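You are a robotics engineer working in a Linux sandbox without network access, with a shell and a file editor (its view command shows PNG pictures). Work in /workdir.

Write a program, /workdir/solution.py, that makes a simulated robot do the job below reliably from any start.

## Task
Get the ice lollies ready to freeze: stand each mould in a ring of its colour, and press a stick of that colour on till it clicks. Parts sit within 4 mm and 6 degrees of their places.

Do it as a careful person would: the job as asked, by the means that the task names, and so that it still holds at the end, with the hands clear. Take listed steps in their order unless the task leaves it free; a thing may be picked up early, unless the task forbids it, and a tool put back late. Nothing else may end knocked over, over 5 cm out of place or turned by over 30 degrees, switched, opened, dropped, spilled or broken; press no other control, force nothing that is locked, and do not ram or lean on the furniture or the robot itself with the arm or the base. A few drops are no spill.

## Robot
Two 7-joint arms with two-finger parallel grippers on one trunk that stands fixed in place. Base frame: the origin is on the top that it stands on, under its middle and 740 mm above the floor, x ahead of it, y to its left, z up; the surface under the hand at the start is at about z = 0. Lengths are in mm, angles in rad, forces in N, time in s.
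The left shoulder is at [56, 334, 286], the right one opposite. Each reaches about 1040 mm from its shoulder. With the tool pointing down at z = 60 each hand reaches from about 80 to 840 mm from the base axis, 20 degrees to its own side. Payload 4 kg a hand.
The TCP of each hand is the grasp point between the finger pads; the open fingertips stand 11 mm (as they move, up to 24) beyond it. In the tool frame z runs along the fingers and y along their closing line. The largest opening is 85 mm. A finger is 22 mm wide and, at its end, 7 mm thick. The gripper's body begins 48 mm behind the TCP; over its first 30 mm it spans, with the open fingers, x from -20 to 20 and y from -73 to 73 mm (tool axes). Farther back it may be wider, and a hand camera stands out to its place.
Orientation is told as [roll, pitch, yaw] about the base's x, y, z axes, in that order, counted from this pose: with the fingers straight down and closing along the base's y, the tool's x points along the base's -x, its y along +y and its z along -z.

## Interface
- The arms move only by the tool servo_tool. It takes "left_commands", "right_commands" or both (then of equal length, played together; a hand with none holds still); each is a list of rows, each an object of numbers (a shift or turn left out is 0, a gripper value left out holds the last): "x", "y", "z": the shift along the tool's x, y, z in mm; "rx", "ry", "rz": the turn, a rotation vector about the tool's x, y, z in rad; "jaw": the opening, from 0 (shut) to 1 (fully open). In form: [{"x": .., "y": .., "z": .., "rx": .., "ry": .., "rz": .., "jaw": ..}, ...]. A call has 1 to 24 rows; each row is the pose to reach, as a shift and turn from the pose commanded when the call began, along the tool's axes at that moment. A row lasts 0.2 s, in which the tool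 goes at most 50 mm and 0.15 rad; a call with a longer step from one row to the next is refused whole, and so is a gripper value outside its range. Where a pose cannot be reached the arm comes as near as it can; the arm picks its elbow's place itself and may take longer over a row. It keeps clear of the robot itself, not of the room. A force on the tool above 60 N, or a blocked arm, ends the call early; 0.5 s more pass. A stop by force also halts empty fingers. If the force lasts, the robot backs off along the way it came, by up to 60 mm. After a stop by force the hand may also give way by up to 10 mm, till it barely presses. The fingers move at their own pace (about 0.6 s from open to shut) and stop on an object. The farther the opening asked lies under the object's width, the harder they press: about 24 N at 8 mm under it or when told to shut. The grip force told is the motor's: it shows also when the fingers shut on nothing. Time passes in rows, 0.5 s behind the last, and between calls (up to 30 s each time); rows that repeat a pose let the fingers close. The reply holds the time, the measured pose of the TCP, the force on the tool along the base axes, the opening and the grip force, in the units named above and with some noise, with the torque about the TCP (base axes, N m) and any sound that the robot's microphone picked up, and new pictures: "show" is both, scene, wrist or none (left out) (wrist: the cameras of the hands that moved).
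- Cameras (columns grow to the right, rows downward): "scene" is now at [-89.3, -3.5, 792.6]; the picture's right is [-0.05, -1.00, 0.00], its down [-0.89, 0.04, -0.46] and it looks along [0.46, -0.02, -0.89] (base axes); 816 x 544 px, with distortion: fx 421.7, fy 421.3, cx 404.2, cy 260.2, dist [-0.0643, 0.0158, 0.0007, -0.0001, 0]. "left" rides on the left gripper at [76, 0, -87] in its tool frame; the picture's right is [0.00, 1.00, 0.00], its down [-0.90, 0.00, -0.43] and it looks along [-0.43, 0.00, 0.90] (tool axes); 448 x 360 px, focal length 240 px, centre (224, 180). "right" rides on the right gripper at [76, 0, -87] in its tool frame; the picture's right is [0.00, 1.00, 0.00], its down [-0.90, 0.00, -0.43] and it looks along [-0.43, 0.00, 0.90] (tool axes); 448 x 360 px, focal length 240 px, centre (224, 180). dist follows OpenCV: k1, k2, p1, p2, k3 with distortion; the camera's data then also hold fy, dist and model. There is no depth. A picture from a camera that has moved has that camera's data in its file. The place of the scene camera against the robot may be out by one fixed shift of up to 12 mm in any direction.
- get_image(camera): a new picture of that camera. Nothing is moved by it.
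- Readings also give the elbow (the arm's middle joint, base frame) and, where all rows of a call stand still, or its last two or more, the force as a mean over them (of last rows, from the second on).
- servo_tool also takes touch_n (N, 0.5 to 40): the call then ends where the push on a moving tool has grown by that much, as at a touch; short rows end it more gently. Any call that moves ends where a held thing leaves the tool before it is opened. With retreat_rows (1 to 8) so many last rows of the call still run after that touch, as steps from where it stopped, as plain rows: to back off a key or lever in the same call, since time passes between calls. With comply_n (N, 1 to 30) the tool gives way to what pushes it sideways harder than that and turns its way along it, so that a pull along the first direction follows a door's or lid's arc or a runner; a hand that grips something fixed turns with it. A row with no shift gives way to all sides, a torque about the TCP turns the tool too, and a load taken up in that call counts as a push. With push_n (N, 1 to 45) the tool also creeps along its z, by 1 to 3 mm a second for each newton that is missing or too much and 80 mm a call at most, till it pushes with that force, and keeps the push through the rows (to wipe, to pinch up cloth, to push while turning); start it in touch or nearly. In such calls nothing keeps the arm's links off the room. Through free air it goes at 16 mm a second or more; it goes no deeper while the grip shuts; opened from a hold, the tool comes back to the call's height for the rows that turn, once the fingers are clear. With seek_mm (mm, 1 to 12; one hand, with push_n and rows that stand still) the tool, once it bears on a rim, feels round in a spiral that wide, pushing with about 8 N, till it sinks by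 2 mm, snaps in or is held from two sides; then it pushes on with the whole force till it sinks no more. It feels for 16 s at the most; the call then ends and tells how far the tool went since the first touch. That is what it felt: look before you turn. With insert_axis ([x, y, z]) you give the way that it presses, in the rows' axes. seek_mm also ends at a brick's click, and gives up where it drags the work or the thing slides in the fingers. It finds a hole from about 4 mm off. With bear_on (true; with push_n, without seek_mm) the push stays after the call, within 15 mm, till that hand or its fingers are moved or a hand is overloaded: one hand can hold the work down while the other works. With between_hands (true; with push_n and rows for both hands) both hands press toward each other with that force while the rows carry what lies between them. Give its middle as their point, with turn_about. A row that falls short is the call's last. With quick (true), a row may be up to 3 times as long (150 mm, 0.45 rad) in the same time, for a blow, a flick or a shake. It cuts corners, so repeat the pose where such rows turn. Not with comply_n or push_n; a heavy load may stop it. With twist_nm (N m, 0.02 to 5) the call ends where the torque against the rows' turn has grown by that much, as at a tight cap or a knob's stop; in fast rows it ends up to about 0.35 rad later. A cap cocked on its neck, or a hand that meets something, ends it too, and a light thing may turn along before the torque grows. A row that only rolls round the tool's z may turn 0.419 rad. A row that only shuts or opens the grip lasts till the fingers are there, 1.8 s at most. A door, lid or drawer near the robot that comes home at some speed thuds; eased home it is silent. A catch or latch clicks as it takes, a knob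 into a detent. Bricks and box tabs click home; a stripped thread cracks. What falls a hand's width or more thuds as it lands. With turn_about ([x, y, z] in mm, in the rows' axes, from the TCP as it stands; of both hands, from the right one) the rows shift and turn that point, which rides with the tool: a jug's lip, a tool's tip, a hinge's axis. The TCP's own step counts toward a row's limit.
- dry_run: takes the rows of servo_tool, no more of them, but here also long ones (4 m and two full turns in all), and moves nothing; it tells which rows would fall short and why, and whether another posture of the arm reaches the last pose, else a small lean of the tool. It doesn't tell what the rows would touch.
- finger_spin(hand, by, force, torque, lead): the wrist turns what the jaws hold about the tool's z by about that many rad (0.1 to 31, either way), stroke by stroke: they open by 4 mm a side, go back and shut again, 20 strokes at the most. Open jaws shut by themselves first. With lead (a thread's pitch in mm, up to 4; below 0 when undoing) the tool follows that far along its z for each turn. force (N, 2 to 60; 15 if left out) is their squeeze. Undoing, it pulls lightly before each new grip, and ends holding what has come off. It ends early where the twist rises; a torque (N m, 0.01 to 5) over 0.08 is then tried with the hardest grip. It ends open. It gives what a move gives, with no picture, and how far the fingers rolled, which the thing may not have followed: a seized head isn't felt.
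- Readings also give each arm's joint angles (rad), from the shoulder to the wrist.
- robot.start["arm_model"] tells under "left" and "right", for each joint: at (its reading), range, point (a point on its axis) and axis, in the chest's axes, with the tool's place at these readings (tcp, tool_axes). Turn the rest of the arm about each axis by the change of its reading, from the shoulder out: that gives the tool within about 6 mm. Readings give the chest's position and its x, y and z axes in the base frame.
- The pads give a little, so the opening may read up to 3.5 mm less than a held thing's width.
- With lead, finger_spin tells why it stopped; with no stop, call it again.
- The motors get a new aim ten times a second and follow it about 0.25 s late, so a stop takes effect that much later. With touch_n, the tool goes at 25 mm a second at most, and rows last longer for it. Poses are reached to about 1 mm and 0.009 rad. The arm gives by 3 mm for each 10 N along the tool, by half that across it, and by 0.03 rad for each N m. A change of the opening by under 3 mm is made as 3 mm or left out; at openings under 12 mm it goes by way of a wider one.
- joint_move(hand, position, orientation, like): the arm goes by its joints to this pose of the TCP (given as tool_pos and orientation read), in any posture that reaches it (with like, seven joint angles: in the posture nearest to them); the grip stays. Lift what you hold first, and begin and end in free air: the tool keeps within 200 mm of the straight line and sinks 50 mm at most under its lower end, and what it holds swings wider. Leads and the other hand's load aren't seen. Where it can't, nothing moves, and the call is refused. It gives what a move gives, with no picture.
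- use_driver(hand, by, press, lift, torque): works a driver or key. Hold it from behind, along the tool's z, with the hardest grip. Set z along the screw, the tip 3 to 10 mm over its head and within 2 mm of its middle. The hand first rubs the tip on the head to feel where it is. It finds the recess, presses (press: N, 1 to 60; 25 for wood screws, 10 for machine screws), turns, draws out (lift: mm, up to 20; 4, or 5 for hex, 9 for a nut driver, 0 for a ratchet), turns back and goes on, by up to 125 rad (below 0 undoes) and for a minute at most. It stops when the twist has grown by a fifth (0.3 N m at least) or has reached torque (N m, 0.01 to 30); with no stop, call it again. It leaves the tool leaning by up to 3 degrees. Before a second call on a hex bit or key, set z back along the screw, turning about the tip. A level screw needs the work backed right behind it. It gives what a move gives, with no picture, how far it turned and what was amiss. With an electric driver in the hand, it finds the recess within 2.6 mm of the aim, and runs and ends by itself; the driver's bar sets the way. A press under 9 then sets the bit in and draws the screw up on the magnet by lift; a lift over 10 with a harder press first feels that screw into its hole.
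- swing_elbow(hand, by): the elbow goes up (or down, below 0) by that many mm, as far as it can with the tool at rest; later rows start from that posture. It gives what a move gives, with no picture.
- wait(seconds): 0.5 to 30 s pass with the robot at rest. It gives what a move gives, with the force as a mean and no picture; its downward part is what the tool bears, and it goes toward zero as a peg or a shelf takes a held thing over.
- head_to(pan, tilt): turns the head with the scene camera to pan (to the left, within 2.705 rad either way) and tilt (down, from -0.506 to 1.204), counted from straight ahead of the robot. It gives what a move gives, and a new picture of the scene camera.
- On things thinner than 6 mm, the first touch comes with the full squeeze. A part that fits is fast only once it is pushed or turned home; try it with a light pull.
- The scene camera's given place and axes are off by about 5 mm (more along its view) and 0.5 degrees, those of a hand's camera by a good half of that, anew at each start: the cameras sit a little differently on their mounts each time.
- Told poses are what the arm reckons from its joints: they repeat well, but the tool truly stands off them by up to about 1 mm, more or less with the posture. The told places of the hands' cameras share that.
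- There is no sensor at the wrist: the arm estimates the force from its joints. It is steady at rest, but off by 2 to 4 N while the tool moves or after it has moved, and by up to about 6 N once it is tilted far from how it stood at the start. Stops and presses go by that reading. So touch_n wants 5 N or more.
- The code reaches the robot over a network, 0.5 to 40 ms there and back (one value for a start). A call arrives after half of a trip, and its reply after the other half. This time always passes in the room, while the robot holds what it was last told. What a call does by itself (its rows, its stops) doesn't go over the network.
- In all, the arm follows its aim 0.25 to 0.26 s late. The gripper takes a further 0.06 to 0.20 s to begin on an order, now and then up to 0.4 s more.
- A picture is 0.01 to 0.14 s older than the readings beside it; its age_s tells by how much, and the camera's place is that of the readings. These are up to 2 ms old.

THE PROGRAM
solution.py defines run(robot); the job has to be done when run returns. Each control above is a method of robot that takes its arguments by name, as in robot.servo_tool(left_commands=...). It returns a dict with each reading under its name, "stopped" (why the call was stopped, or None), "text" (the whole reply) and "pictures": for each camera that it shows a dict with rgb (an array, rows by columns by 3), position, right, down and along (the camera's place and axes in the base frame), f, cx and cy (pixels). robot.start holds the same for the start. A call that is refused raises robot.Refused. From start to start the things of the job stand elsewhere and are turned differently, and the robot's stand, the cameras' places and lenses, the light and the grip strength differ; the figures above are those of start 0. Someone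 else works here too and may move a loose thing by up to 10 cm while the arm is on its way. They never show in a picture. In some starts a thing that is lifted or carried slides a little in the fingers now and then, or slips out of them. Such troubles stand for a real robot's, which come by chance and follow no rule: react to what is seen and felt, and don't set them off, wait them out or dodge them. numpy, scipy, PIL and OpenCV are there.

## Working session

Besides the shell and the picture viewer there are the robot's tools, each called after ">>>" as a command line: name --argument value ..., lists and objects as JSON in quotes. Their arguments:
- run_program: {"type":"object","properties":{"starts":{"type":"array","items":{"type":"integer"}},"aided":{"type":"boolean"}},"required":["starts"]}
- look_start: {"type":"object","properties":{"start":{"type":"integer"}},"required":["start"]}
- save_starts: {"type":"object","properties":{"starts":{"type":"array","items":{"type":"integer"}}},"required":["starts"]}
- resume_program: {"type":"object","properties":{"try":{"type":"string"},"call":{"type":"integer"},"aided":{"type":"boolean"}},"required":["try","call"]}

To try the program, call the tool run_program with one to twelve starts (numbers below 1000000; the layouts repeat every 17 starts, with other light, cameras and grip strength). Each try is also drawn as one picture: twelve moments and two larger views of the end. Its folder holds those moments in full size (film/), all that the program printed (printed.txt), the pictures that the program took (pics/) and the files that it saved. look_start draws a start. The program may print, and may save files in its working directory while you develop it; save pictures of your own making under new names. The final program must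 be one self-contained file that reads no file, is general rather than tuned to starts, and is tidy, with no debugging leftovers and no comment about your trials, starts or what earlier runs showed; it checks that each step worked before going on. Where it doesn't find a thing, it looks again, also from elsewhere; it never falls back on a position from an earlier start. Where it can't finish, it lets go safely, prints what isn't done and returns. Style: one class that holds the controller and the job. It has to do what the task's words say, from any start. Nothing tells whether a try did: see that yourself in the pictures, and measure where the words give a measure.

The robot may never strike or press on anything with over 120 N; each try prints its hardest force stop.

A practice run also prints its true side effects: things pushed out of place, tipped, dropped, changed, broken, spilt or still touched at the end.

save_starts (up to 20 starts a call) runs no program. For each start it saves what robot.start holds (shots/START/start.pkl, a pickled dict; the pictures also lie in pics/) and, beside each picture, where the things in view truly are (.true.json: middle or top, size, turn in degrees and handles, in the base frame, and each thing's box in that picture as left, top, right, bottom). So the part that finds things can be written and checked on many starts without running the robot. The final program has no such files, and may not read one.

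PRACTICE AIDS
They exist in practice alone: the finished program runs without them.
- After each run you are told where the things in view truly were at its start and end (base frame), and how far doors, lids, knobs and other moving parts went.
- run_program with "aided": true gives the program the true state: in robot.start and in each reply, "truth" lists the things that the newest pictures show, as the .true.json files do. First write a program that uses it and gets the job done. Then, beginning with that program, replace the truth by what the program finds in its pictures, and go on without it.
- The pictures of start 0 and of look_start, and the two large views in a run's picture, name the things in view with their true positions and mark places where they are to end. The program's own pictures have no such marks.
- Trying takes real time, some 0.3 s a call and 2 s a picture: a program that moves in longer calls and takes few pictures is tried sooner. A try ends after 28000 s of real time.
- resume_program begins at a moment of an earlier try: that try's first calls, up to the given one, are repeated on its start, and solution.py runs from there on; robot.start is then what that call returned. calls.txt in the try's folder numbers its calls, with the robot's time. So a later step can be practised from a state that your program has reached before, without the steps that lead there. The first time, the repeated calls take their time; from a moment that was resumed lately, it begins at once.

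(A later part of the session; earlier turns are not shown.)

View /tmp/m.png

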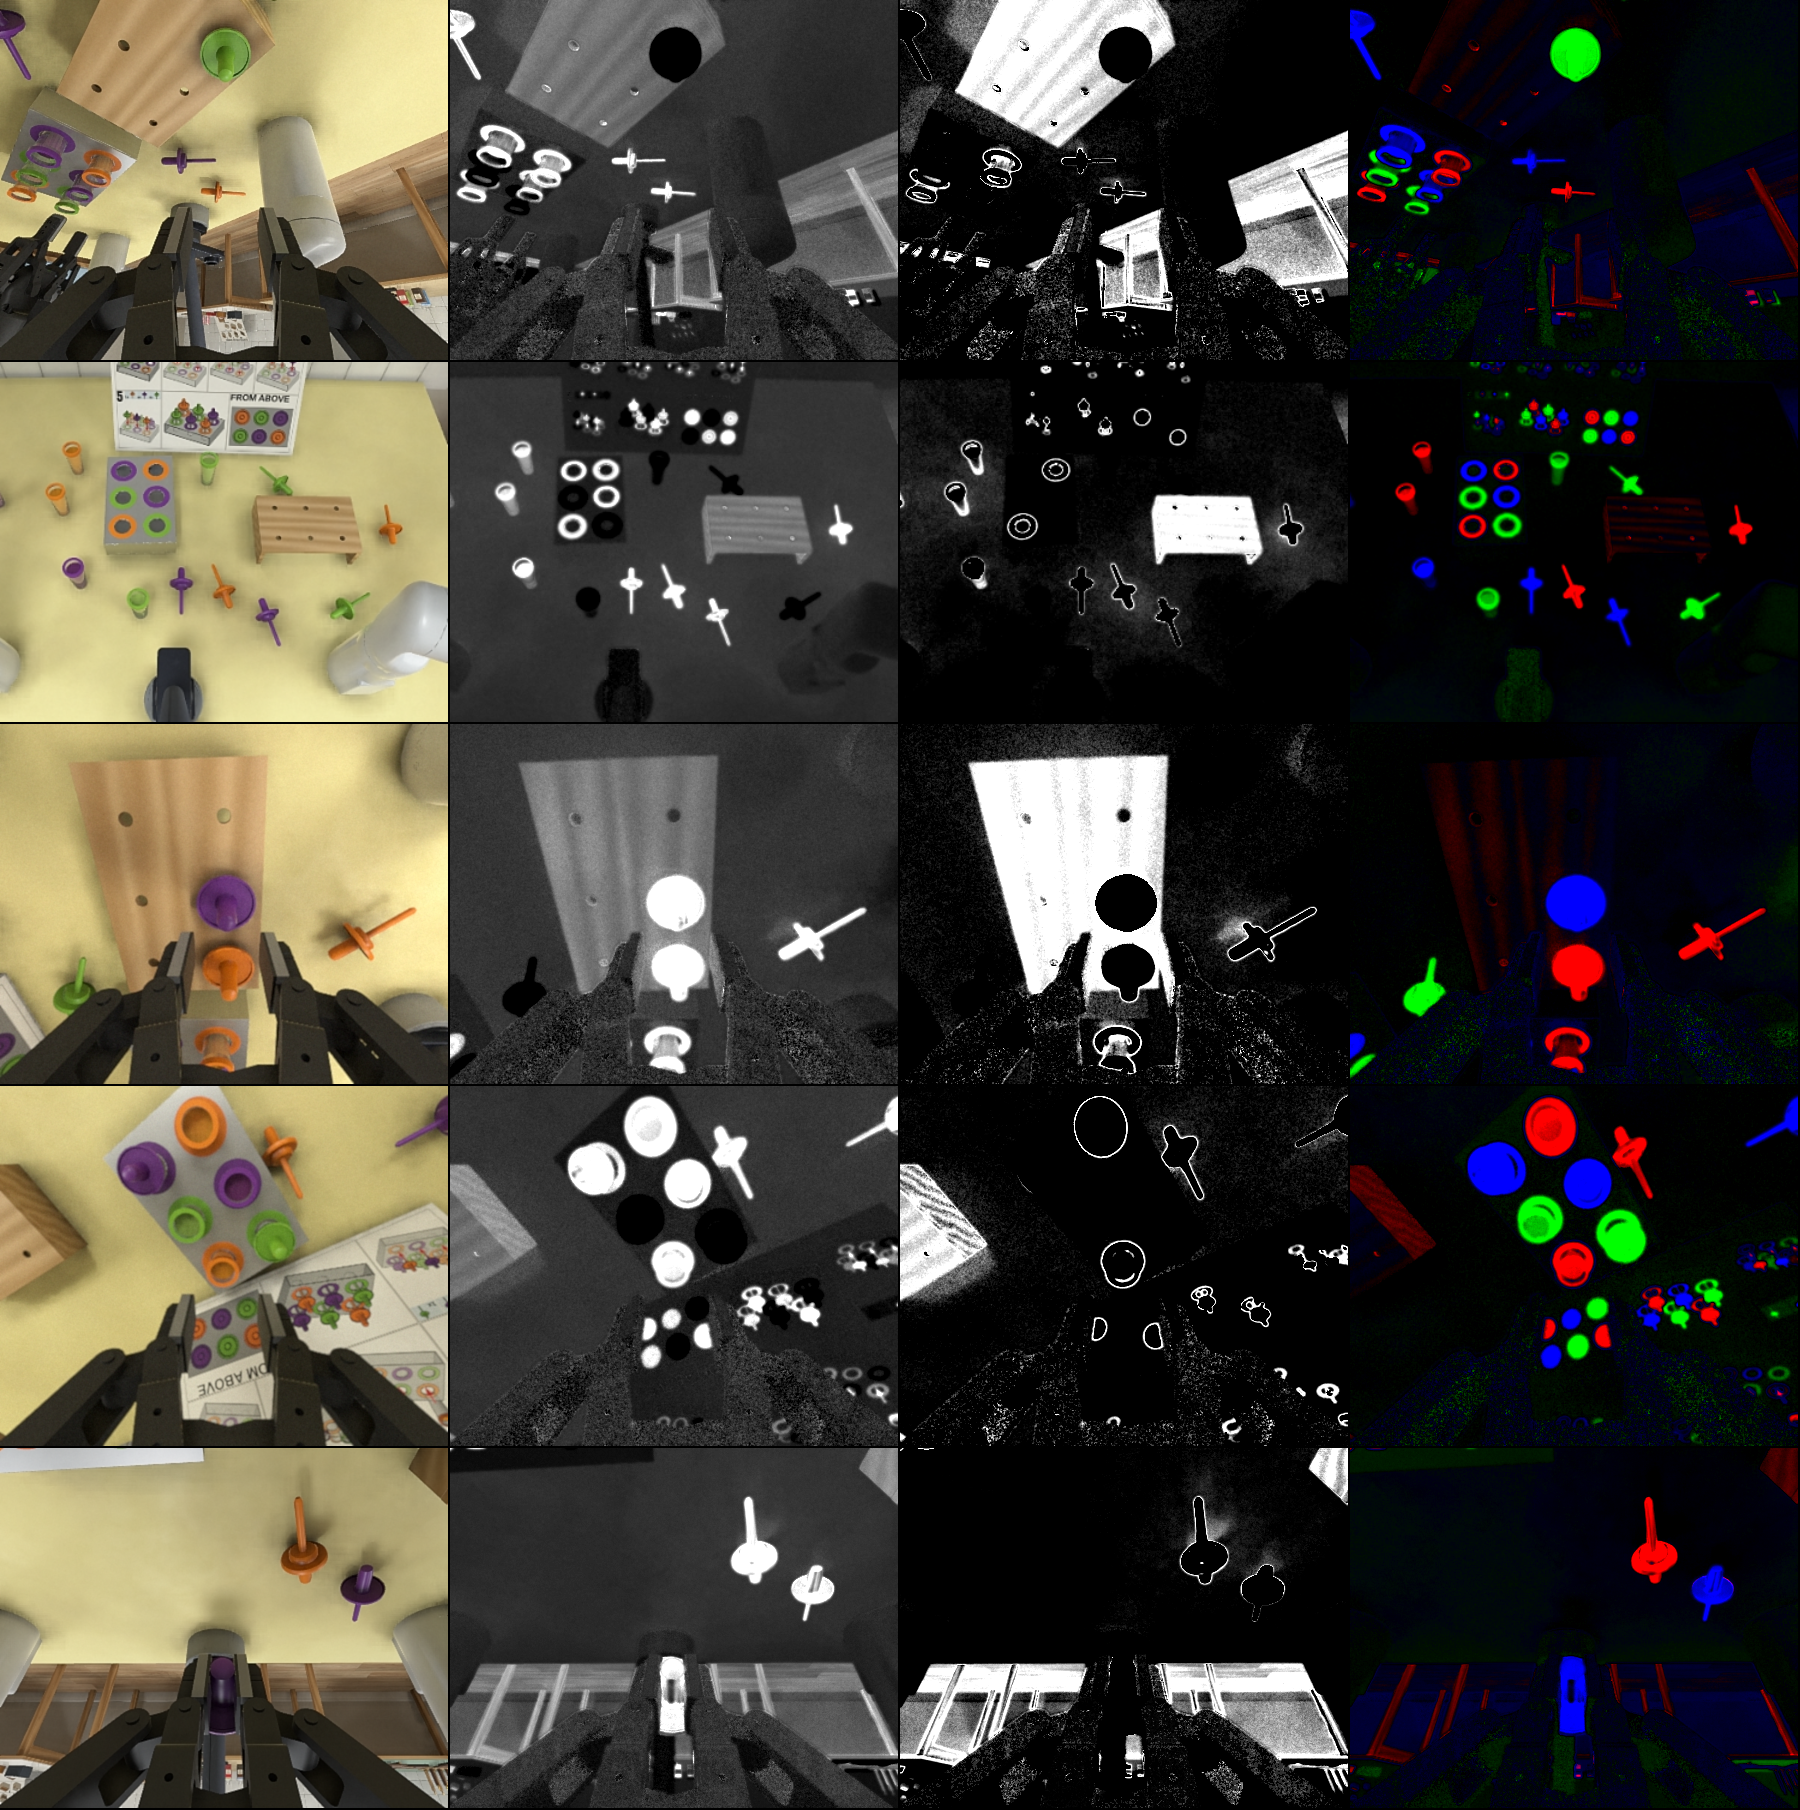

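```bash
cd /workdir; ls; ls src dev runs; wc -l src/*; cat src/00_head.py src/05_init.py src/10_geom.py
```

```text
dev
pics
runs
shots
solution.py
src
start0
dev:
brief.sh
build.sh
colstat.py
core.py
fake.py
full.sh
harness.py
kin.py
mont.py
probe_lib.py
rect.py
replay.py
slides.py
test_shots.py
why.py

runs:
002_start0
003_start0
004_start0
008_start0
009_start1
009_start2
009_start3
009_start4

src:
00_head.py
05_init.py
10_geom.py
20_vision.py
30_things.py
35_world.py
40_arm.py
50_plan.py
60_move.py
70_job.py
   58 src/00_head.py
   14 src/05_init.py
   50 src/10_geom.py
  310 src/20_vision.py
  114 src/30_things.py
  134 src/35_world.py
  130 src/40_arm.py
  259 src/50_plan.py
  117 src/60_move.py
  304 src/70_job.py
 1490 total
"""Stand six ice-lolly moulds in the rings of their colours and click a stick onto each.

Lengths are in mm and angles in rad, in the robot's base frame. Moulds and sticks are solids
of revolution, told by a point p and an axis u. A mould's point is the middle of its mouth,
a stick's the middle of the underside of its lid, and u points up when they are in place.
A step that does not work raises RuntimeError; the job then looks again and plans anew.
"""
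import heapq
import itertools
from types import SimpleNamespace

import cv2
import numpy as np
from scipy.spatial.transform import Rotation

UP = np.array([0.0, 0.0, 1.0])
TOOL_DOWN = np.diag([-1.0, 1.0, -1.0])
HANDS = ("left", "right")
OTHER = {"left": "right", "right": "left"}
KINDS = ("mould", "stick")
COLOURS = ("green", "purple", "orange")

# Solids are stacks of cylinders: (radius, from, to) along the axis.
SOLID = {"mould": ((19.5, -8.0, 0.0), (17.0, -80.0, -8.0)),
         "stick": ((3.5, -59.5, -8.0), (14.0, -8.0, 0.0), (23.0, 0.0, 5.0), (7.0, 5.0, 37.0))}
OPAQUE = {"mould": SOLID["mould"][:1], "stick": SOLID["stick"], "ring": ((28.0, 0.0, 0.0),)}
MOULD_HEIGHT = 80.0
RING_PLACES = np.array([(x, y) for y in (-35.0, 35.0) for x in (-70.0, 0.0, 70.0)])
STAND_SIZE = np.array([220.0, 144.0, 50.0])
SEAT_HEIGHT = 85.0
HOLDER_SIZE = np.array([200.0, 130.0, 60.0])
LEAFLET_WIDTH, LEAFLET_LENGTH, LEAFLET_LEAN = 420.0, 305.0, 0.52
# A lying stick rests on its lid's edge alone, or also on its tip, or on its handle's end.
STICK_SLOPES = (0.0, 0.33, -0.47)

# The parts that can be gripped. A stick held by its blade has to be laid down and taken again.
GRIP_WIDTH = {"rim": 39.0, "handle": 14.0, "blade": 7.0}
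# For each part: the opening, how far behind the fingertips the axis crosses the pads, and a cost.
GRIP_SETTINGS = {"rim": ((58.0, 20.0, 0), (49.0, 20.0, 8)),
                 "handle": ((36.0, 12.0, 0), (24.0, 8.0, 8)),
                 "blade": ((24.0, 9.0, 0), (16.0, 6.0, 8))}
# Costs of the angles, in degrees, between the fingers and the axis; below 0 the camera is on the low side.
UPRIGHT_TILTS = {0: 0, -15: 2, 15: 2, -30: 4, 30: 4, -45: 7, 45: 7}
LYING_TILTS = {"handle": {-45: 0, -30: 1, -60: 4, 45: 4, 60: 5, -72: 8, 72: 8, 85: 11, -85: 12},
               "blade": {-85: 0, 85: 0, -110: 1, 110: 1, -65: 3, 65: 3, -135: 4, 135: 4}}
REGRIP_COST = 26.0
FULL_OPENING = 85.0

# The arms travel above everything on the table, and come straight down by LIFT to work.
TRAVEL_FLOOR, LIFT = 125.0, 150.0
# Clearances count in comfortable margins; this share of one is the least that is accepted.
TIGHT = 0.35

PLAN_ORIGIN, PLAN_STEP, PLAN_CELLS = np.array([-200.0, -900.0]), 5.0, (270, 360)


class LollyJob:
    """The controller and the job."""

    def __init__(self, robot):
        self.robot = robot
        self.state = robot.start
        self.arms = {hand: self.read_arm(hand) for hand in HANDS}
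        self.balance = {camera: self.table_chroma(picture["rgb"])
                        for camera, picture in robot.start["pictures"].items()}
        self.correction = {camera: np.zeros(6) for camera in self.balance}
        self.cells = np.column_stack(self.grid(*map(np.arange, PLAN_CELLS))) * PLAN_STEP + PLAN_ORIGIN
        self.doubt = np.ones(len(self.cells))
        self.stand = self.ring_colours = self.holder = self.leaflet = self.wall = None
        self.things = []
        self.load = None
        self.random = np.random.default_rng(0)
    # ------------------------------------------------------------------ geometry

    @staticmethod
    def unit(v):
        return v / np.maximum(np.linalg.norm(v, axis=-1, keepdims=True), 1e-9)

    @staticmethod
    def turn(vector):
        """Rotation matrices of rotation vectors."""
        return Rotation.from_rotvec(vector).as_matrix()

    @staticmethod
    def grid(*values):
        """Every combination of the values, one array for each argument."""
        return [axis.ravel() for axis in np.meshgrid(*values, indexing="ij")]

    @staticmethod
    def heading(yaw, slope=0.0):
        yaw, slope = np.broadcast_arrays(yaw, slope)
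        return np.stack([np.cos(yaw) * np.cos(slope), np.sin(yaw) * np.cos(slope), np.sin(slope)], -1)

    @staticmethod
    def depth_below(kind, u):
        """How far a solid reaches below its point when its axis is u."""
        rise = np.asarray(u)[..., 2]
        flat = np.sqrt(np.maximum(1 - rise ** 2, 0))
        return np.max([r * flat - s * rise for r, *ends in SOLID[kind] for s in ends], axis=0)

    def ring_centres(self, stand):
        """The six rings of a stand at (x, y, yaw)."""
        local = np.column_stack([RING_PLACES, np.full(6, STAND_SIZE[2])])
        return local @ self.turn(stand[2] * UP).T + [stand[0], stand[1], 0]

    @staticmethod
    def is_over(place, size, points):
        """Which points lie over the footprint of a box that stands at (x, y, yaw)."""
        x, y, cos, sin = points[..., 0] - place[0], points[..., 1] - place[1], np.cos(place[2]), np.sin(place[2])
        return (np.abs(x * cos + y * sin) < size[0] / 2) & (np.abs(y * cos - x * sin) < size[1] / 2)

    def furniture(self):
        """Place and size of the stand and the holder, as far as they have been found."""
        return [(place, size) for place, size in ((self.stand, STAND_SIZE), (self.holder, HOLDER_SIZE))
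                if place is not None]

    def before_wall(self, points):
        """How far points lie on our side of the wall."""
        if self.wall is None:
            return np.full(points.shape[:-1], np.inf)
        return (self.wall[:2] - points[..., :2]) @ self.heading(self.wall[2])[:2]
```

```bash
cd /workdir; cat src/20_vision.py
```

```text
    # ------------------------------------------------------------------ pictures

    @staticmethod
    def chroma(rgb):
        """Log ratios red/green and blue/green, which do not depend on the brightness."""
        level = np.log(rgb.astype(np.float32) + 8)
        return level[..., 0] - level[..., 1], level[..., 2] - level[..., 1]

    def table_chroma(self, rgb):
        """The commonest yellowish chroma of a picture: the table, as this camera renders it."""
        red, blue = self.chroma(cv2.blur(rgb, (3, 3)))
        usable = (rgb.max(2) > 90) & (rgb.max(2) < 252)
        counts, reds, blues = np.histogram2d(red[usable], blue[usable], (50, 50), ((-0.2, 0.3), (-0.7, -0.2)))
        i, j = np.unravel_index(cv2.GaussianBlur(counts, (0, 0), 1.5).argmax(), counts.shape)
        return reds[i] + 0.005, blues[j] + 0.005

    def make_view(self, camera, picture):
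        """A picture with its corrected camera and, per colour, a map of how much each pixel has it."""
        rgb = picture["rgb"]
        red, blue = self.chroma(rgb)
        red, blue = red - self.balance[camera][0], blue - self.balance[camera][1]
        maps = {"green": (-red - 0.3 * blue) / 0.5,
                "purple": np.minimum((red + 0.05) / 0.45, blue / 0.9),
                "orange": np.minimum(red / 0.42, (red - 0.6 * blue) / 0.78)}
        maps = {name: np.clip(value, 0, 1).astype(np.float32) for name, value in maps.items()}
        coloured = np.max(list(maps.values()), axis=0)
        red, blue = cv2.blur(red, (3, 3)), cv2.blur(blue, (3, 3))
        glare = rgb.max(2) > 250
        table = (red > -0.12) & (red < 0.055) & (blue > -0.2) & (blue < np.where(glare, 0.27, 0.13))
        neutral = ~table & (blue > 0.13) & (red < 0.06)
        maps["coloured"] = 2 * coloured - 1
        maps["wood"] = np.where((red >= 0.055) & (red < 0.22) & (np.abs(blue) < 0.14), 1, -1).astype(np.float32)
        maps["white"] = (neutral & (rgb.max(2) > 90)).astype(np.float32) - table
        axes = Rotation.from_matrix([picture["right"], picture["down"], picture["along"]]).as_matrix()
        view = SimpleNamespace(
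            camera=camera, rgb=rgb.astype(np.float32), maps=maps, coloured=coloured, shape=rgb.shape[:2],
            told=(np.array(picture["position"], float), axes),
            focal=np.array([picture["f"], picture.get("fy", picture["f"])]),
            centre=np.array([picture["cx"], picture["cy"]]) - 0.5,
            lens=np.array(picture.get("dist", np.zeros(5)), float))
        self.mount(view, self.correction[camera])
        view.robot = self.robot_mask(view) & ~table & (coloured < 0.4)
        return view

    def mount(self, view, correction):
        """Set a view's camera to its told place plus a shift and turn along its own axes."""
        position, axes = view.told
        view.eye = position + correction[:3] @ axes
        view.axes = self.turn(correction[3:]) @ axes

    @staticmethod
    def project(view, points):
        """Pixels of points; those behind the camera or far to its side land off the picture."""
        local = (points - view.eye) @ view.axes.T
        flat = np.clip(local[..., :2] / np.maximum(local[..., 2:], 1e-3), -3, 3)
        if view.lens.any():
            k1, k2, p1, p2, k3 = view.lens
            x, y = flat[..., 0], flat[..., 1]
            r2 = np.minimum(x * x + y * y, 2.5)
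            gain = 1 + r2 * (k1 + r2 * (k2 + r2 * k3))
            flat = np.stack([x * gain + 2 * p1 * x * y + p2 * (r2 + 2 * x * x),
                             y * gain + 2 * p2 * x * y + p1 * (r2 + 2 * y * y)], -1)
        return flat * view.focal + view.centre

    @staticmethod
    def on_plane(view, pixels, height):
        """Where the rays of pixels meet a level plane; far away if they miss it."""
        flat = ((pixels - view.centre) / view.focal).reshape(-1, 1, 2)
        flat = cv2.undistortPoints(flat, np.eye(3), view.lens).reshape(-1, 2)
        rays = np.column_stack([flat, np.ones(len(flat))]) @ view.axes
        return view.eye + rays * (max(view.eye[2] - height, 1.0) / np.maximum(-rays[:, 2:], 1e-4))

    @staticmethod
    def sample(image, pixels, outside=0.0):
        """Interpolated values of an image at pixels."""
        count, width = pixels.size // 2, 512
        padded = np.zeros((count + width - count % width, 2), np.float32)
        padded[:count] = pixels.reshape(-1, 2)
        values = cv2.remap(np.asarray(image, np.float32), padded.reshape(-1, width, 2), None, cv2.INTER_LINEAR,
                           borderMode=cv2.BORDER_CONSTANT, borderValue=(outside,) * 3)
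        return values.reshape(len(padded), -1)[:count].reshape(pixels.shape[:-1] + image.shape[2:])

    def paint(self, view, mask, points):
        """Mark the convex hull of points in a mask."""
        points = points[(points - view.eye) @ view.axes[2] > 5]
        if len(points) > 2:
            hull = cv2.convexHull(np.round(self.project(view, points) * 8).astype(np.int32))
            cv2.fillConvexPoly(mask, hull, 1, shift=3)

    def paint_solid(self, view, mask, solid, p, u, margin):
        side = self.unit(np.cross(u, [0.31, 0.83, 0.47]))
        angles = np.linspace(0, 2 * np.pi, 20, endpoint=False)[:, None]
        circle = np.cos(angles) * side + np.sin(angles) * np.cross(u, side)
        for r, low, high in solid:
            self.paint(view, mask, np.vstack([p + s * u + (r + margin) * circle
                                              for s in (low - margin, high + margin)]))

    def paint_box(self, view, mask, box):
        centre, axes, half = box
        corners = np.column_stack(self.grid(*[np.linspace(-1, 1, 5)] * 3))
        self.paint(view, mask, centre + (corners * half) @ axes.T)

    def robot_mask(self, view):
        """Where the robot may show in a view."""
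        mask = np.zeros(view.shape, np.uint8)
        for centre, radius in zip(*self.robot_balls()):
            if (centre - view.eye) @ view.axes[2] > 0.7 * radius + 15:
                self.paint_solid(view, mask, ((radius, -0.6 * radius, 0.6 * radius),), centre,
                                 self.unit(centre - view.eye), 5)
        return mask > 0

    # ------------------------------------------------------------------ outlines

    def outline(self, view, solid, p, u, spacing=3.5):
        """The outline of a solid in n poses: points, outward normals, and which are not inside it."""
        p, u = np.atleast_2d(p)[:, None], np.atleast_2d(u)[:, None]
        to_eye = view.eye - p
        height = (to_eye * u).sum(-1, keepdims=True)
        distance = np.maximum(np.linalg.norm(to_eye - height * u, axis=-1, keepdims=True), 1e-3)
        near = (to_eye - height * u) / distance
        side = np.cross(u, near)
        height, distance = height[:, 0], distance[:, 0]
        local, normals = [], []
        for r, low, high in solid:
            graze = np.arccos(np.minimum(r / distance, 1))
            count = max(2, round(2.4 * r / spacing))
            arc = (2 * np.arange(count) + 1) / count - 1
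            parts = [(np.where(faces, np.pi + arc * (np.pi - graze), arc * graze), np.full(count, s), True)
                     for s, faces in ((high, height > high), (low, height <= low))]
            count = round((high - low) / spacing)
            stations = low + (high - low) * (np.arange(count) + 0.5) / max(count, 1)
            parts += [(sign * graze * np.ones(count), stations, False) for sign in (1, -1)]
            for angle, s, on_cap in parts:
                cos, sin, zero = np.cos(angle), np.sin(angle), np.zeros_like(angle)
                local.append(np.stack([r * cos, r * sin, s + zero], -1))
                normal = np.stack([cos, sin, zero], -1)
                if on_cap:
                    rise = s - height
                    normal = self.unit(np.stack([cos * rise, sin * rise, distance * cos - r], -1))
                    normal = normal * np.where(rise < 0, -1, 1)[..., None]
                normals.append(normal)
        local, normals = np.concatenate(local, 1), np.concatenate(normals, 1)
        outer = np.ones(local.shape[:2], bool)
        if len(solid) > 1:
            span = np.hypot(height, distance)
            sine, cosine = distance / span, height / span
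            beyond = local + 2.5 * normals
            along = beyond[..., 2] * sine - beyond[..., 0] * cosine
            for r, low, high in solid:
                past = (along - np.clip(along, low * sine, high * sine)) / np.maximum(np.abs(cosine), 0.02)
                outer &= past ** 2 + beyond[..., 1] ** 2 > r * r
        frame = np.concatenate([near, side, u], 1)
        return p + local @ frame, normals @ frame, outer

    def in_front(self, view, points):
        """Which points are not hidden under the top of the stand or the holder."""
        clear = np.ones(points.shape[:-1], bool)
        for place, size in self.furniture():
            share = (size[2] - points[..., 2:]) / np.maximum(view.eye[2] - points[..., 2:], 1.0)
            clear &= (share[..., 0] <= 0) | ~self.is_over(place, size, points + share * (view.eye - points))
        return clear

    def contrast(self, view, colour, kind, p, u, spacing=3.5):
        """For n poses: how well the colour fills the outline and stops at it, and the share in sight."""
        points, normals, outer = self.outline(view, OPAQUE[kind], p, u, spacing)
        pixel = np.linalg.norm(points - view.eye, axis=-1, keepdims=True) / view.focal[0]
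        inside = self.project(view, points - 2.2 * normals)
        outside = self.project(view, points + (1.8 + 0.8 * pixel) * normals)
        outer &= self.in_front(view, points) | (u[..., 2:] < 0.95)
        sight = outer * self.in_front(view, points) * (1 - self.sample(view.hidden[colour], inside, 1.0))
        step = self.sample(view.maps[colour], inside) - self.sample(view.maps[colour], outside)
        return (step * sight).sum(1) / (sight.sum(1) + 0.12 * outer.sum(1)), sight.sum(1) / outer.sum(1)

    def find_edges(self, view, colour, pixels, normals, reach):
        """How far along its normal from each pixel the colour ends, and how clearly."""
        offsets = np.arange(-reach - 1.5, reach + 1.51, 0.5)
        profile = self.sample(view.maps[colour], pixels[:, None] + offsets[:, None] * normals[:, None], np.nan)
        drop = np.nan_to_num(profile[:, :-6] - profile[:, 6:])
        offsets = offsets[3:-3]
        best = (drop * (1 - 0.35 * (offsets / reach) ** 2)).argmax(1)
        across = offsets[best][:, None] + np.linspace(-2, 2, 9)
        rgb = self.sample(view.rgb, pixels[:, None] + across[..., None] * normals[:, None])
        change = rgb[:, :1] - rgb[:, -1:]
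        share = np.clip(((rgb - rgb[:, -1:]) * change).sum(-1) / ((change ** 2).sum(-1) + 1), 0, 1)
        return across[:, 0] + 0.5 * (share.sum(1) - 0.5), drop[np.arange(len(best)), best]

    def fit(self, outlines, start, spread, reach=8.0):
        """Move parameters from a start, known to a spread, until their outlines lie on colour edges.

        outlines(parameters) lists (view, colour, points, normals, usable). Returns the parameters
        and the number of outline points that an edge supports.
        """
        start, spread = np.array(start, float), np.array(spread, float)

        def trace(values):
            return [(view, colour, self.project(view, points), self.project(view, points + 0.5 * normals), usable,
                     view.focal[0] / np.linalg.norm(points.mean(0) - view.eye))
                    for view, colour, points, normals, usable in outlines(values)]

        values, support = start.copy(), 0
        for search in (reach, reach, reach / 2, reach / 4, 0, 0):
            traced = trace(values)
            moved = [trace(values + 0.01 * step) for step in np.diag(spread)]
            slopes, errors, weights, widths = [], [], [], []
            for k, (view, colour, pixels, outward, usable, scale) in enumerate(traced):
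                normals = self.unit(outward - pixels)
                width = max(2.0, round(search * scale))
                error, clarity = self.find_edges(view, colour, pixels, normals, width)
                slopes.append(np.column_stack([((m[k][2] - pixels) * normals).sum(1) / 0.01 for m in moved]))
                errors.append(error)
                weights.append(usable * np.clip((clarity - 0.2) / 0.3, 0, 1))
                widths.append(np.full(len(error), width))
            slopes, errors, weights, widths = map(np.concatenate, (slopes, errors, weights, widths))
            step = np.zeros(len(values))
            for softness in (1.0, 0.5, 0.25, 0.25):
                trust = weights / (1 + ((errors - slopes @ step) / (softness * widths)) ** 2) ** 2
                step = np.linalg.solve(slopes.T @ (trust[:, None] * slopes) + np.eye(len(values)),
                                       slopes.T @ (trust * errors) - (values - start) / spread)
            values = values + step * spread
            support = (weights * (np.abs(errors - slopes @ step) < 1.0)).sum()
        return values, support

    def fit_solid(self, view, colour, kind, pose, start, spread, reach=8.0):
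        """Fit one mould or stick whose (p, u) is pose(parameters); returns p, u and the share supported."""
        def outlines(values):
            points, normals, outer = self.outline(view, OPAQUE[kind], *pose(values), 2.0)
            return [(view, colour, points[0], normals[0], outer[0] & self.in_front(view, points[0]))]

        values, support = self.fit(outlines, start, spread, reach)
        _, _, points, normals, outer = outlines(values)[0]
        hidden = self.sample(view.hidden[colour], self.project(view, points - 2 * normals), 1.0)
        return *pose(values), min(support / max((outer * (1 - hidden)).sum(), 0.4 * outer.sum()), 1.0)

    def ring_outlines(self, view, stand):
        points, normals, _ = self.outline(view, OPAQUE["ring"], self.ring_centres(stand), np.tile(UP, (6, 1)))
        free = self.sample(view.covered, self.project(view, points), 1.0) < 0.5
        return [(view, colour, *(part[self.ring_colours == colour].reshape(-1, *part.shape[2:])
                                 for part in (points, normals, free))) for colour in sorted(set(self.ring_colours))]

    # ------------------------------------------------------------------ furniture

    def plan_view(self, views, name, height):
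        """A map of the views, laid on a level plane and averaged; zero where none sees it."""
        points = np.column_stack([self.cells, np.full(len(self.cells), height)])
        total, weight = np.zeros(len(points)), np.zeros(len(points))
        for view in views:
            pixels = self.project(view, points)
            sight = self.sample(~view.robot, pixels)
            total += sight * self.sample(view.maps[name], pixels)
            weight += sight
        return (total / np.maximum(weight, 1)).reshape(PLAN_CELLS).astype(np.float32)

    def match(self, plan, pattern, radius, yaws):
        """The (x, y, yaw) at which pattern(x, y) agrees best with a plan view, and how well (up to 1)."""
        span = np.arange(-radius, radius + 1, PLAN_STEP)
        x, y = np.meshgrid(span, span, indexing="ij")

        def best_at(yaw):
            kernel = pattern(x * np.cos(yaw) + y * np.sin(yaw), y * np.cos(yaw) - x * np.sin(yaw))
            kernel = (kernel / np.abs(kernel).sum()).astype(np.float32)
            _, score, _, (j, i) = cv2.minMaxLoc(cv2.filter2D(plan, -1, kernel, borderType=cv2.BORDER_CONSTANT))
            return score, *(PLAN_ORIGIN + PLAN_STEP * np.array([i, j])), yaw

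        rough = max(map(best_at, yaws))[3]
        score, *place = max(map(best_at, rough + (yaws[1] - yaws[0]) * np.linspace(-0.75, 0.75, 7)))
        return np.array(place), score

    def find_leaflet(self, view):
        """Find the middle of the leaflet's lower edge and the wall behind it; each yaw points away from us."""
        def foot(x, y):
            beside = (np.abs(y) > LEAFLET_WIDTH / 2 + 15) & (np.abs(y) < LEAFLET_WIDTH / 2 + 55)
            return ((np.abs(y) < LEAFLET_WIDTH / 2) * (np.abs(x) < 30) * np.sign(x)
                    - 3.0 * beside * (x > -10) * (x < 30))

        def edge(x, y):
            return (np.abs(y) < 650) * (np.abs(x) < 30) * np.sign(x)

        plan = self.plan_view([view], "white", 0.0)
        leaflet, score = self.match(plan, foot, 270, np.arange(0, 2 * np.pi, 0.06))
        if score > 0.4:
            self.leaflet = leaflet
            behind = ((self.cells - leaflet[:2]) @ self.heading(leaflet[2])[:2] > 60).reshape(PLAN_CELLS)
            wall, score = self.match(plan * behind, edge, 660, leaflet[2] + np.arange(-0.3, 0.31, 0.04))
            self.wall = wall if score > 0.1 else leaflet + 195 * np.append(self.heading(leaflet[2])[:2], 0)

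    def find_holder(self, views):
        def top(x, y):
            outside = np.maximum(np.abs(x) - HOLDER_SIZE[0] / 2, np.abs(y) - HOLDER_SIZE[1] / 2)
            return np.where(outside < 0, np.where(outside > -20, 1.0, 0.3), -1.0 * (outside < 20))

        holder, score = self.match(self.plan_view(views, "wood", HOLDER_SIZE[2]), top, 150, np.arange(0, np.pi, 0.08))
        if score > 0.45:
            self.holder = holder

    def find_stand(self, views):
        """Where the stand is, looked for anywhere in the views, or None."""
        def rings(x, y):
            radius = np.min([np.hypot(x - a, y - b) for a, b in RING_PLACES], axis=0)
            return 1.3 * (radius > 18) * (radius < 27) - 1.0 * (radius > 29) * (radius < 37)

        plan = self.plan_view(views, "coloured", STAND_SIZE[2])
        stand, score = self.match(plan, rings, 125, np.arange(0, np.pi, 0.06))
        if self.stand is not None:
            stand[2] += np.pi * round((self.stand[2] - stand[2]) / np.pi)
        return stand if score > 0.3 else None

    def read_ring_colours(self, view):
        band = self.ring_centres(self.stand)[:, None] + 23 * self.heading(np.arange(24) * np.pi / 12)
        votes = [self.sample(view.maps[colour], self.project(view, band)).sum(1) for colour in COLOURS]
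        self.ring_colours = np.array(COLOURS)[np.argmax(votes, axis=0)]
```

```bash
cd /workdir; cat src/30_things.py src/35_world.py
```

```text
    # ------------------------------------------------------------------ moulds and sticks

    def box(self, place, size, margin=0.0):
        return np.array([place[0], place[1], size[2] / 2]), self.turn(place[2] * UP), size / 2 + margin

    def leaflet_box(self, margin=0.0):
        axes = self.turn(self.leaflet[2] * UP) @ self.turn([0, LEAFLET_LEAN, 0])
        half = np.array([50, LEAFLET_WIDTH / 2, LEAFLET_LENGTH / 2])
        return np.array([*self.leaflet[:2], 0]) + axes @ (half * [1, 0, 1]), axes, half + margin

    def mark_known(self, view, but=None):
        """Mask what cannot be a loose thing: the robot, the leaflet, the rings and what is in them or in hand."""
        covered, known = np.zeros(view.shape, np.uint8), np.zeros(view.shape, np.uint8)
        slack = 4.0 if view.camera == "scene" else 2.0
        for thing in self.things:
            if thing is not but and not any(thing is other for other in self.loose()):
                self.paint_solid(view, covered, SOLID[thing.kind], thing.p, thing.u, slack)
        if self.leaflet is not None:
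            self.paint_box(view, known, self.leaflet_box())
        view.covered = (covered > 0) | view.robot
        view.hidden, view.unexplained = {}, {}
        for colour in COLOURS:
            rings = np.zeros(view.shape, np.uint8)
            for centre in self.ring_centres(self.stand)[self.ring_colours == colour]:
                self.paint_solid(view, rings, OPAQUE["ring"], centre, UP, slack + 1)
            other = (view.coloured > 0.6) & (view.maps[colour] < 0.3)
            view.hidden[colour] = (view.covered | other).astype(np.float32)
            view.unexplained[colour] = (view.maps[colour] > 0.6) & ((covered | known | rings) == 0)

    def floor_under(self, points):
        """Height of what carries a thing at these points: table, stand or holder."""
        return np.max([size[2] * self.is_over(place, size, points) for place, size in self.furniture()], axis=0)

    def refit(self, view, thing, reach=8.0):
        """A copy of a resting thing, fitted to a view, with its quality and the size of a pixel at it."""
        p, u = thing.p, thing.u
        if u[2] > 0.95:
            def pose(x):
                return np.array([x[0], x[1], p[2]]), UP
            start, spread = p[:2], (10, 10)
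        else:
            floor = p[2] - self.depth_below(thing.kind, u)

            def pose(x):
                axis = self.heading(x[2], x[3])
                return np.array([x[0], x[1], floor + self.depth_below(thing.kind, axis)]), axis
            start, spread = (p[0], p[1], np.arctan2(u[1], u[0]), np.arcsin(u[2])), (10, 10, 0.2, 0.05)
        p, u, support = self.fit_solid(view, thing.colour, thing.kind, pose, start, spread, reach)
        step, sight = self.contrast(view, thing.colour, thing.kind, p, u)
        return SimpleNamespace(kind=thing.kind, colour=thing.colour, p=p, u=u, view=view,
                               quality=(support + step[0]) / 2, sight=sight[0],
                               grain=np.linalg.norm(p - view.eye) / view.focal[0] / max(sight[0], 0.1) ** 2)

    def guess(self, view, colour, blob):
        """The resting mould or stick that best explains a blob of colour, or None."""
        pixels = np.argwhere(blob)[:, ::-1].astype(float)
        middle = self.on_plane(view, pixels.mean(0), 30.0)[0]
        scale = view.focal[0] / np.linalg.norm(middle - view.eye)
        if len(pixels) < 130 * scale ** 2 or np.abs(middle[:2] - [400, 0]).max() > 850 or self.before_wall(middle) < -60:
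            return None
        solid = np.zeros(view.shape, np.uint8)
        cv2.fillConvexPoly(solid, cv2.convexHull(pixels.astype(np.int32)), 1)
        thick = cv2.distanceTransform(blob.astype(np.uint8), cv2.DIST_L2, 3) > min(4.0 * scale, 6.0) - 0.5
        yaws = np.arange(0, 2 * np.pi, np.pi / 24)
        families = [("mould", UP[None], MOULD_HEIGHT, 0.0, solid, 2.0),
                    ("stick", UP[None], 8.0, HOLDER_SIZE[2], blob, 2.5)]
        families += [("stick", self.heading(yaws, slope), None, floor, thick, 3.5)
                     for slope in STICK_SLOPES for floor in (0.0, STAND_SIZE[2], HOLDER_SIZE[2])]
        guesses = []
        for kind, axes, height, floor, seeds, spacing in families:
            seeds = np.argwhere(seeds)[:, ::-1]
            if not len(seeds):
                continue
            height = floor + (height or self.depth_below(kind, axes[0]))
            places = self.on_plane(view, seeds.astype(float), height)
            spacing = max(spacing, np.sqrt(len(seeds) * len(axes) / 5000) / scale)
            places = places[np.unique(np.round(places[:, :2] / spacing), axis=0, return_index=True)[1]]
            places = places[self.floor_under(places) == floor]
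            if len(places):
                p, u = np.repeat(places, len(axes), 0), np.tile(axes, (len(places), 1))
                step, sight = self.contrast(view, colour, kind, p, u, 6.0 if len(axes) > 1 else 3.5)
                best = (step * np.minimum(sight / 0.6, 1)).argmax()
                if step[best] > 0.25:
                    guesses.append(self.refit(view, SimpleNamespace(kind=kind, colour=colour, p=p[best], u=u[best]), 5))
        best = max(guesses, default=None, key=lambda thing: (
            thing.quality * min(thing.sight / 0.7, 1) - 0.03 * thing.grain * (0.15 < abs(thing.u[2]) < 0.95)))
        return best if best and best.quality > 0.55 and best.sight > 0.45 else None

    def silhouette(self, view, thing, margin):
        mask = np.zeros(view.shape, np.uint8)
        self.paint_solid(view, mask, SOLID[thing.kind], thing.p, thing.u, margin)
        return mask > 0

    def explain(self, view, thing):
        view.unexplained[thing.colour] &= ~self.silhouette(view, thing, 3.0)

    def detect(self, view):
        """The moulds and sticks that account for the colour still unexplained in a view."""
        found = []
        for colour in COLOURS:
            untried = np.ones(view.shape, bool)
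            for _ in range(3):
                pending = (view.unexplained[colour] & untried).astype(np.uint8)
                joined = cv2.morphologyEx(pending, cv2.MORPH_CLOSE, np.ones((3, 3)))
                _, labels, stats, _ = cv2.connectedComponentsWithStats(joined)
                for label in np.flatnonzero(stats[:, cv2.CC_STAT_AREA] > 25)[1:]:
                    blob = (labels == label) & view.unexplained[colour]
                    thing = self.guess(view, colour, blob) if blob.sum() > 20 else None
                    if thing is None or any(np.linalg.norm(thing.p - other.p) < 20 for other in found):
                        untried &= ~blob
                    else:
                        self.explain(view, thing)
                        found.append(thing)
        return found

    # ------------------------------------------------------------------ what is where

    def resting(self):
        return [thing for thing in self.things if not self.load or thing is not self.load.thing]

    def loose(self):
        return [thing for thing in self.resting() if thing.ring is None]

    def seated(self, kind, ring):
        return next((thing for thing in self.things if thing.kind == kind and thing.ring == ring), None)

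    def seat(self, ring):
        """Where the point of a mould or stick belongs at a ring."""
        return np.append(self.ring_centres(self.stand)[ring, :2], SEAT_HEIGHT)

    def open_rings(self, kind, colour):
        """The rings that are ready for a mould or a stick of a colour."""
        return [ring for ring in np.flatnonzero(self.ring_colours == colour)
                if not self.seated(kind, ring) and (kind == "mould" or self.seated("mould", ring))]

    def surplus(self, kind, colour):
        """How many more things of a kind and colour are known than there are rings for."""
        known = sum(thing.kind == kind and thing.colour == colour for thing in self.things)
        return known - np.count_nonzero(self.ring_colours == colour)

    def forget(self, thing):
        self.things = [other for other in self.things if other is not thing]

    def near(self, spot, radius):
        return np.linalg.norm(self.cells - spot[:2], axis=1) < radius

    def take_view(self, camera):
        if self.load:
            p, R = self.pose(self.load.hand)
            self.load.thing.p, self.load.thing.u = p + R @ self.load.grip.p, R @ self.load.grip.u
        return self.make_view(camera, self.robot.get_image(camera=camera)["pictures"][camera])

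    def look(self, camera):
        """Take a picture and bring the stand and the loose things up to date with it."""
        view = self.take_view(camera)
        self.track_stand(view)
        if camera == "scene":
            self.find_holder([view])
        self.track_things(view)
        return view

    def fit_stand(self, view, start):
        """The stand fitted to a view, and the share and number of its visible outline points that agree."""
        stand, support = self.fit(lambda x: self.ring_outlines(view, x), start, (5, 5, 0.05))
        in_sight = sum(usable.sum() for *_, usable in self.ring_outlines(view, stand))
        return stand, support / max(in_sight, 1), in_sight

    def track_stand(self, view):
        self.mark_known(view)
        stand, agreement, in_sight = self.fit_stand(view, self.stand)
        view.shows_stand = False
        if in_sight < 40:
            return
        if agreement < 0.4:
            moved = self.find_stand([view])
            if moved is None or np.linalg.norm(moved[:2] - self.stand[:2]) > 150:
                return
            stand, agreement, in_sight = self.fit_stand(view, moved)
        view.shows_stand = agreement > 0.4
        close = np.linalg.norm(self.seat(0) - view.eye) < 450
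        if view.shows_stand and (close or np.linalg.norm(stand[:2] - self.stand[:2]) > 12):
            self.stand = stand
            for thing in self.things:
                if thing.ring is not None:
                    thing.p = self.seat(thing.ring)

    def track_things(self, view):
        """Confirm the known things in a view, add the new ones, and forget those that have gone."""
        self.mark_known(view)
        unsure = []
        for thing in self.loose():
            if self.contrast(view, thing.colour, thing.kind, thing.p, thing.u)[1][0] < 0.5:
                self.explain(view, thing)
                continue
            fitted = self.refit(view, thing)
            if fitted.quality < 0.6 or fitted.grain < 0.4 * thing.grain:
                unsure.append((thing, fitted))
                continue
            self.explain(view, fitted)
            if fitted.grain < 1.5 * thing.grain or np.linalg.norm(fitted.p - thing.p) > 2 + 3 * fitted.grain:
                vars(thing).update(vars(fitted))
            thing.view = view
        for found in self.detect(view):
            shape = self.silhouette(view, found, 0.0)
            same = [thing for thing, _ in unsure if thing.colour == found.colour and thing.view is not view
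                    and (shape & self.silhouette(view, thing, 0.0)).sum() > 0.3 * shape.sum()]
            if same:
                vars(same[0]).update(vars(found))
            else:
                self.things.append(SimpleNamespace(**vars(found), ring=None, clicked=False, failures=0))
        for thing, fitted in unsure:
            if thing.view is view:
                continue
            shape = self.silhouette(view, thing, 0.0) & (view.hidden[thing.colour] == 0)
            if (shape & view.unexplained[thing.colour]).sum() < 0.08 * shape.sum():
                self.forget(thing)
            elif fitted.quality > 0.6:
                vars(thing).update(vars(fitted))
                self.explain(view, thing)
        points = np.column_stack([self.cells, np.full(len(self.cells), 25.0)])
        pixels = self.project(view, points)
        stray = cv2.erode(np.any(list(view.unexplained.values()), axis=0).astype(np.uint8), np.ones((3, 3)))
        self.doubt *= 1 - 0.9 * self.sample(~view.covered, pixels) * self.in_front(view, points)
        self.doubt += 40 * self.sample(stray, pixels)

    def check_load(self):
        """Raise if the thing in hand is no longer between the fingers."""
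        if self.load:
            hand, thing = self.load.hand, self.load.thing
            if abs(self.gap(hand) + 1 - GRIP_WIDTH[self.load.grip.part]) > 4.5:
                self.load = None
                self.forget(thing)
                self.doubt[self.near(self.pose(hand)[0], 120)] += 5
                raise RuntimeError(f"the {thing.colour} {thing.kind} is not in the fingers")

    def refit_grip(self, view):
        """See how the load sits in the fingers: the pads leave it free to slide and to turn between them."""
        thing, grip = self.load.thing, self.load.grip
        p, R = self.pose(self.load.hand)

        def pose(x):
            return p + R @ [x[0], 0, x[1]], R @ [np.sin(x[2]), 0, -np.cos(x[2])]

        self.mark_known(view, but=thing)
        start = grip.p[0], grip.p[2], np.arctan2(grip.u[0], -grip.u[2])
        thing.p, thing.u, support = self.fit_solid(view, thing.colour, thing.kind, pose, start, (3, 3, 0.05), 6.0)
        grip.p, grip.u = (thing.p - p) @ R * [1, 0, 1], thing.u @ R * [1, 0, 1]
        return support
```

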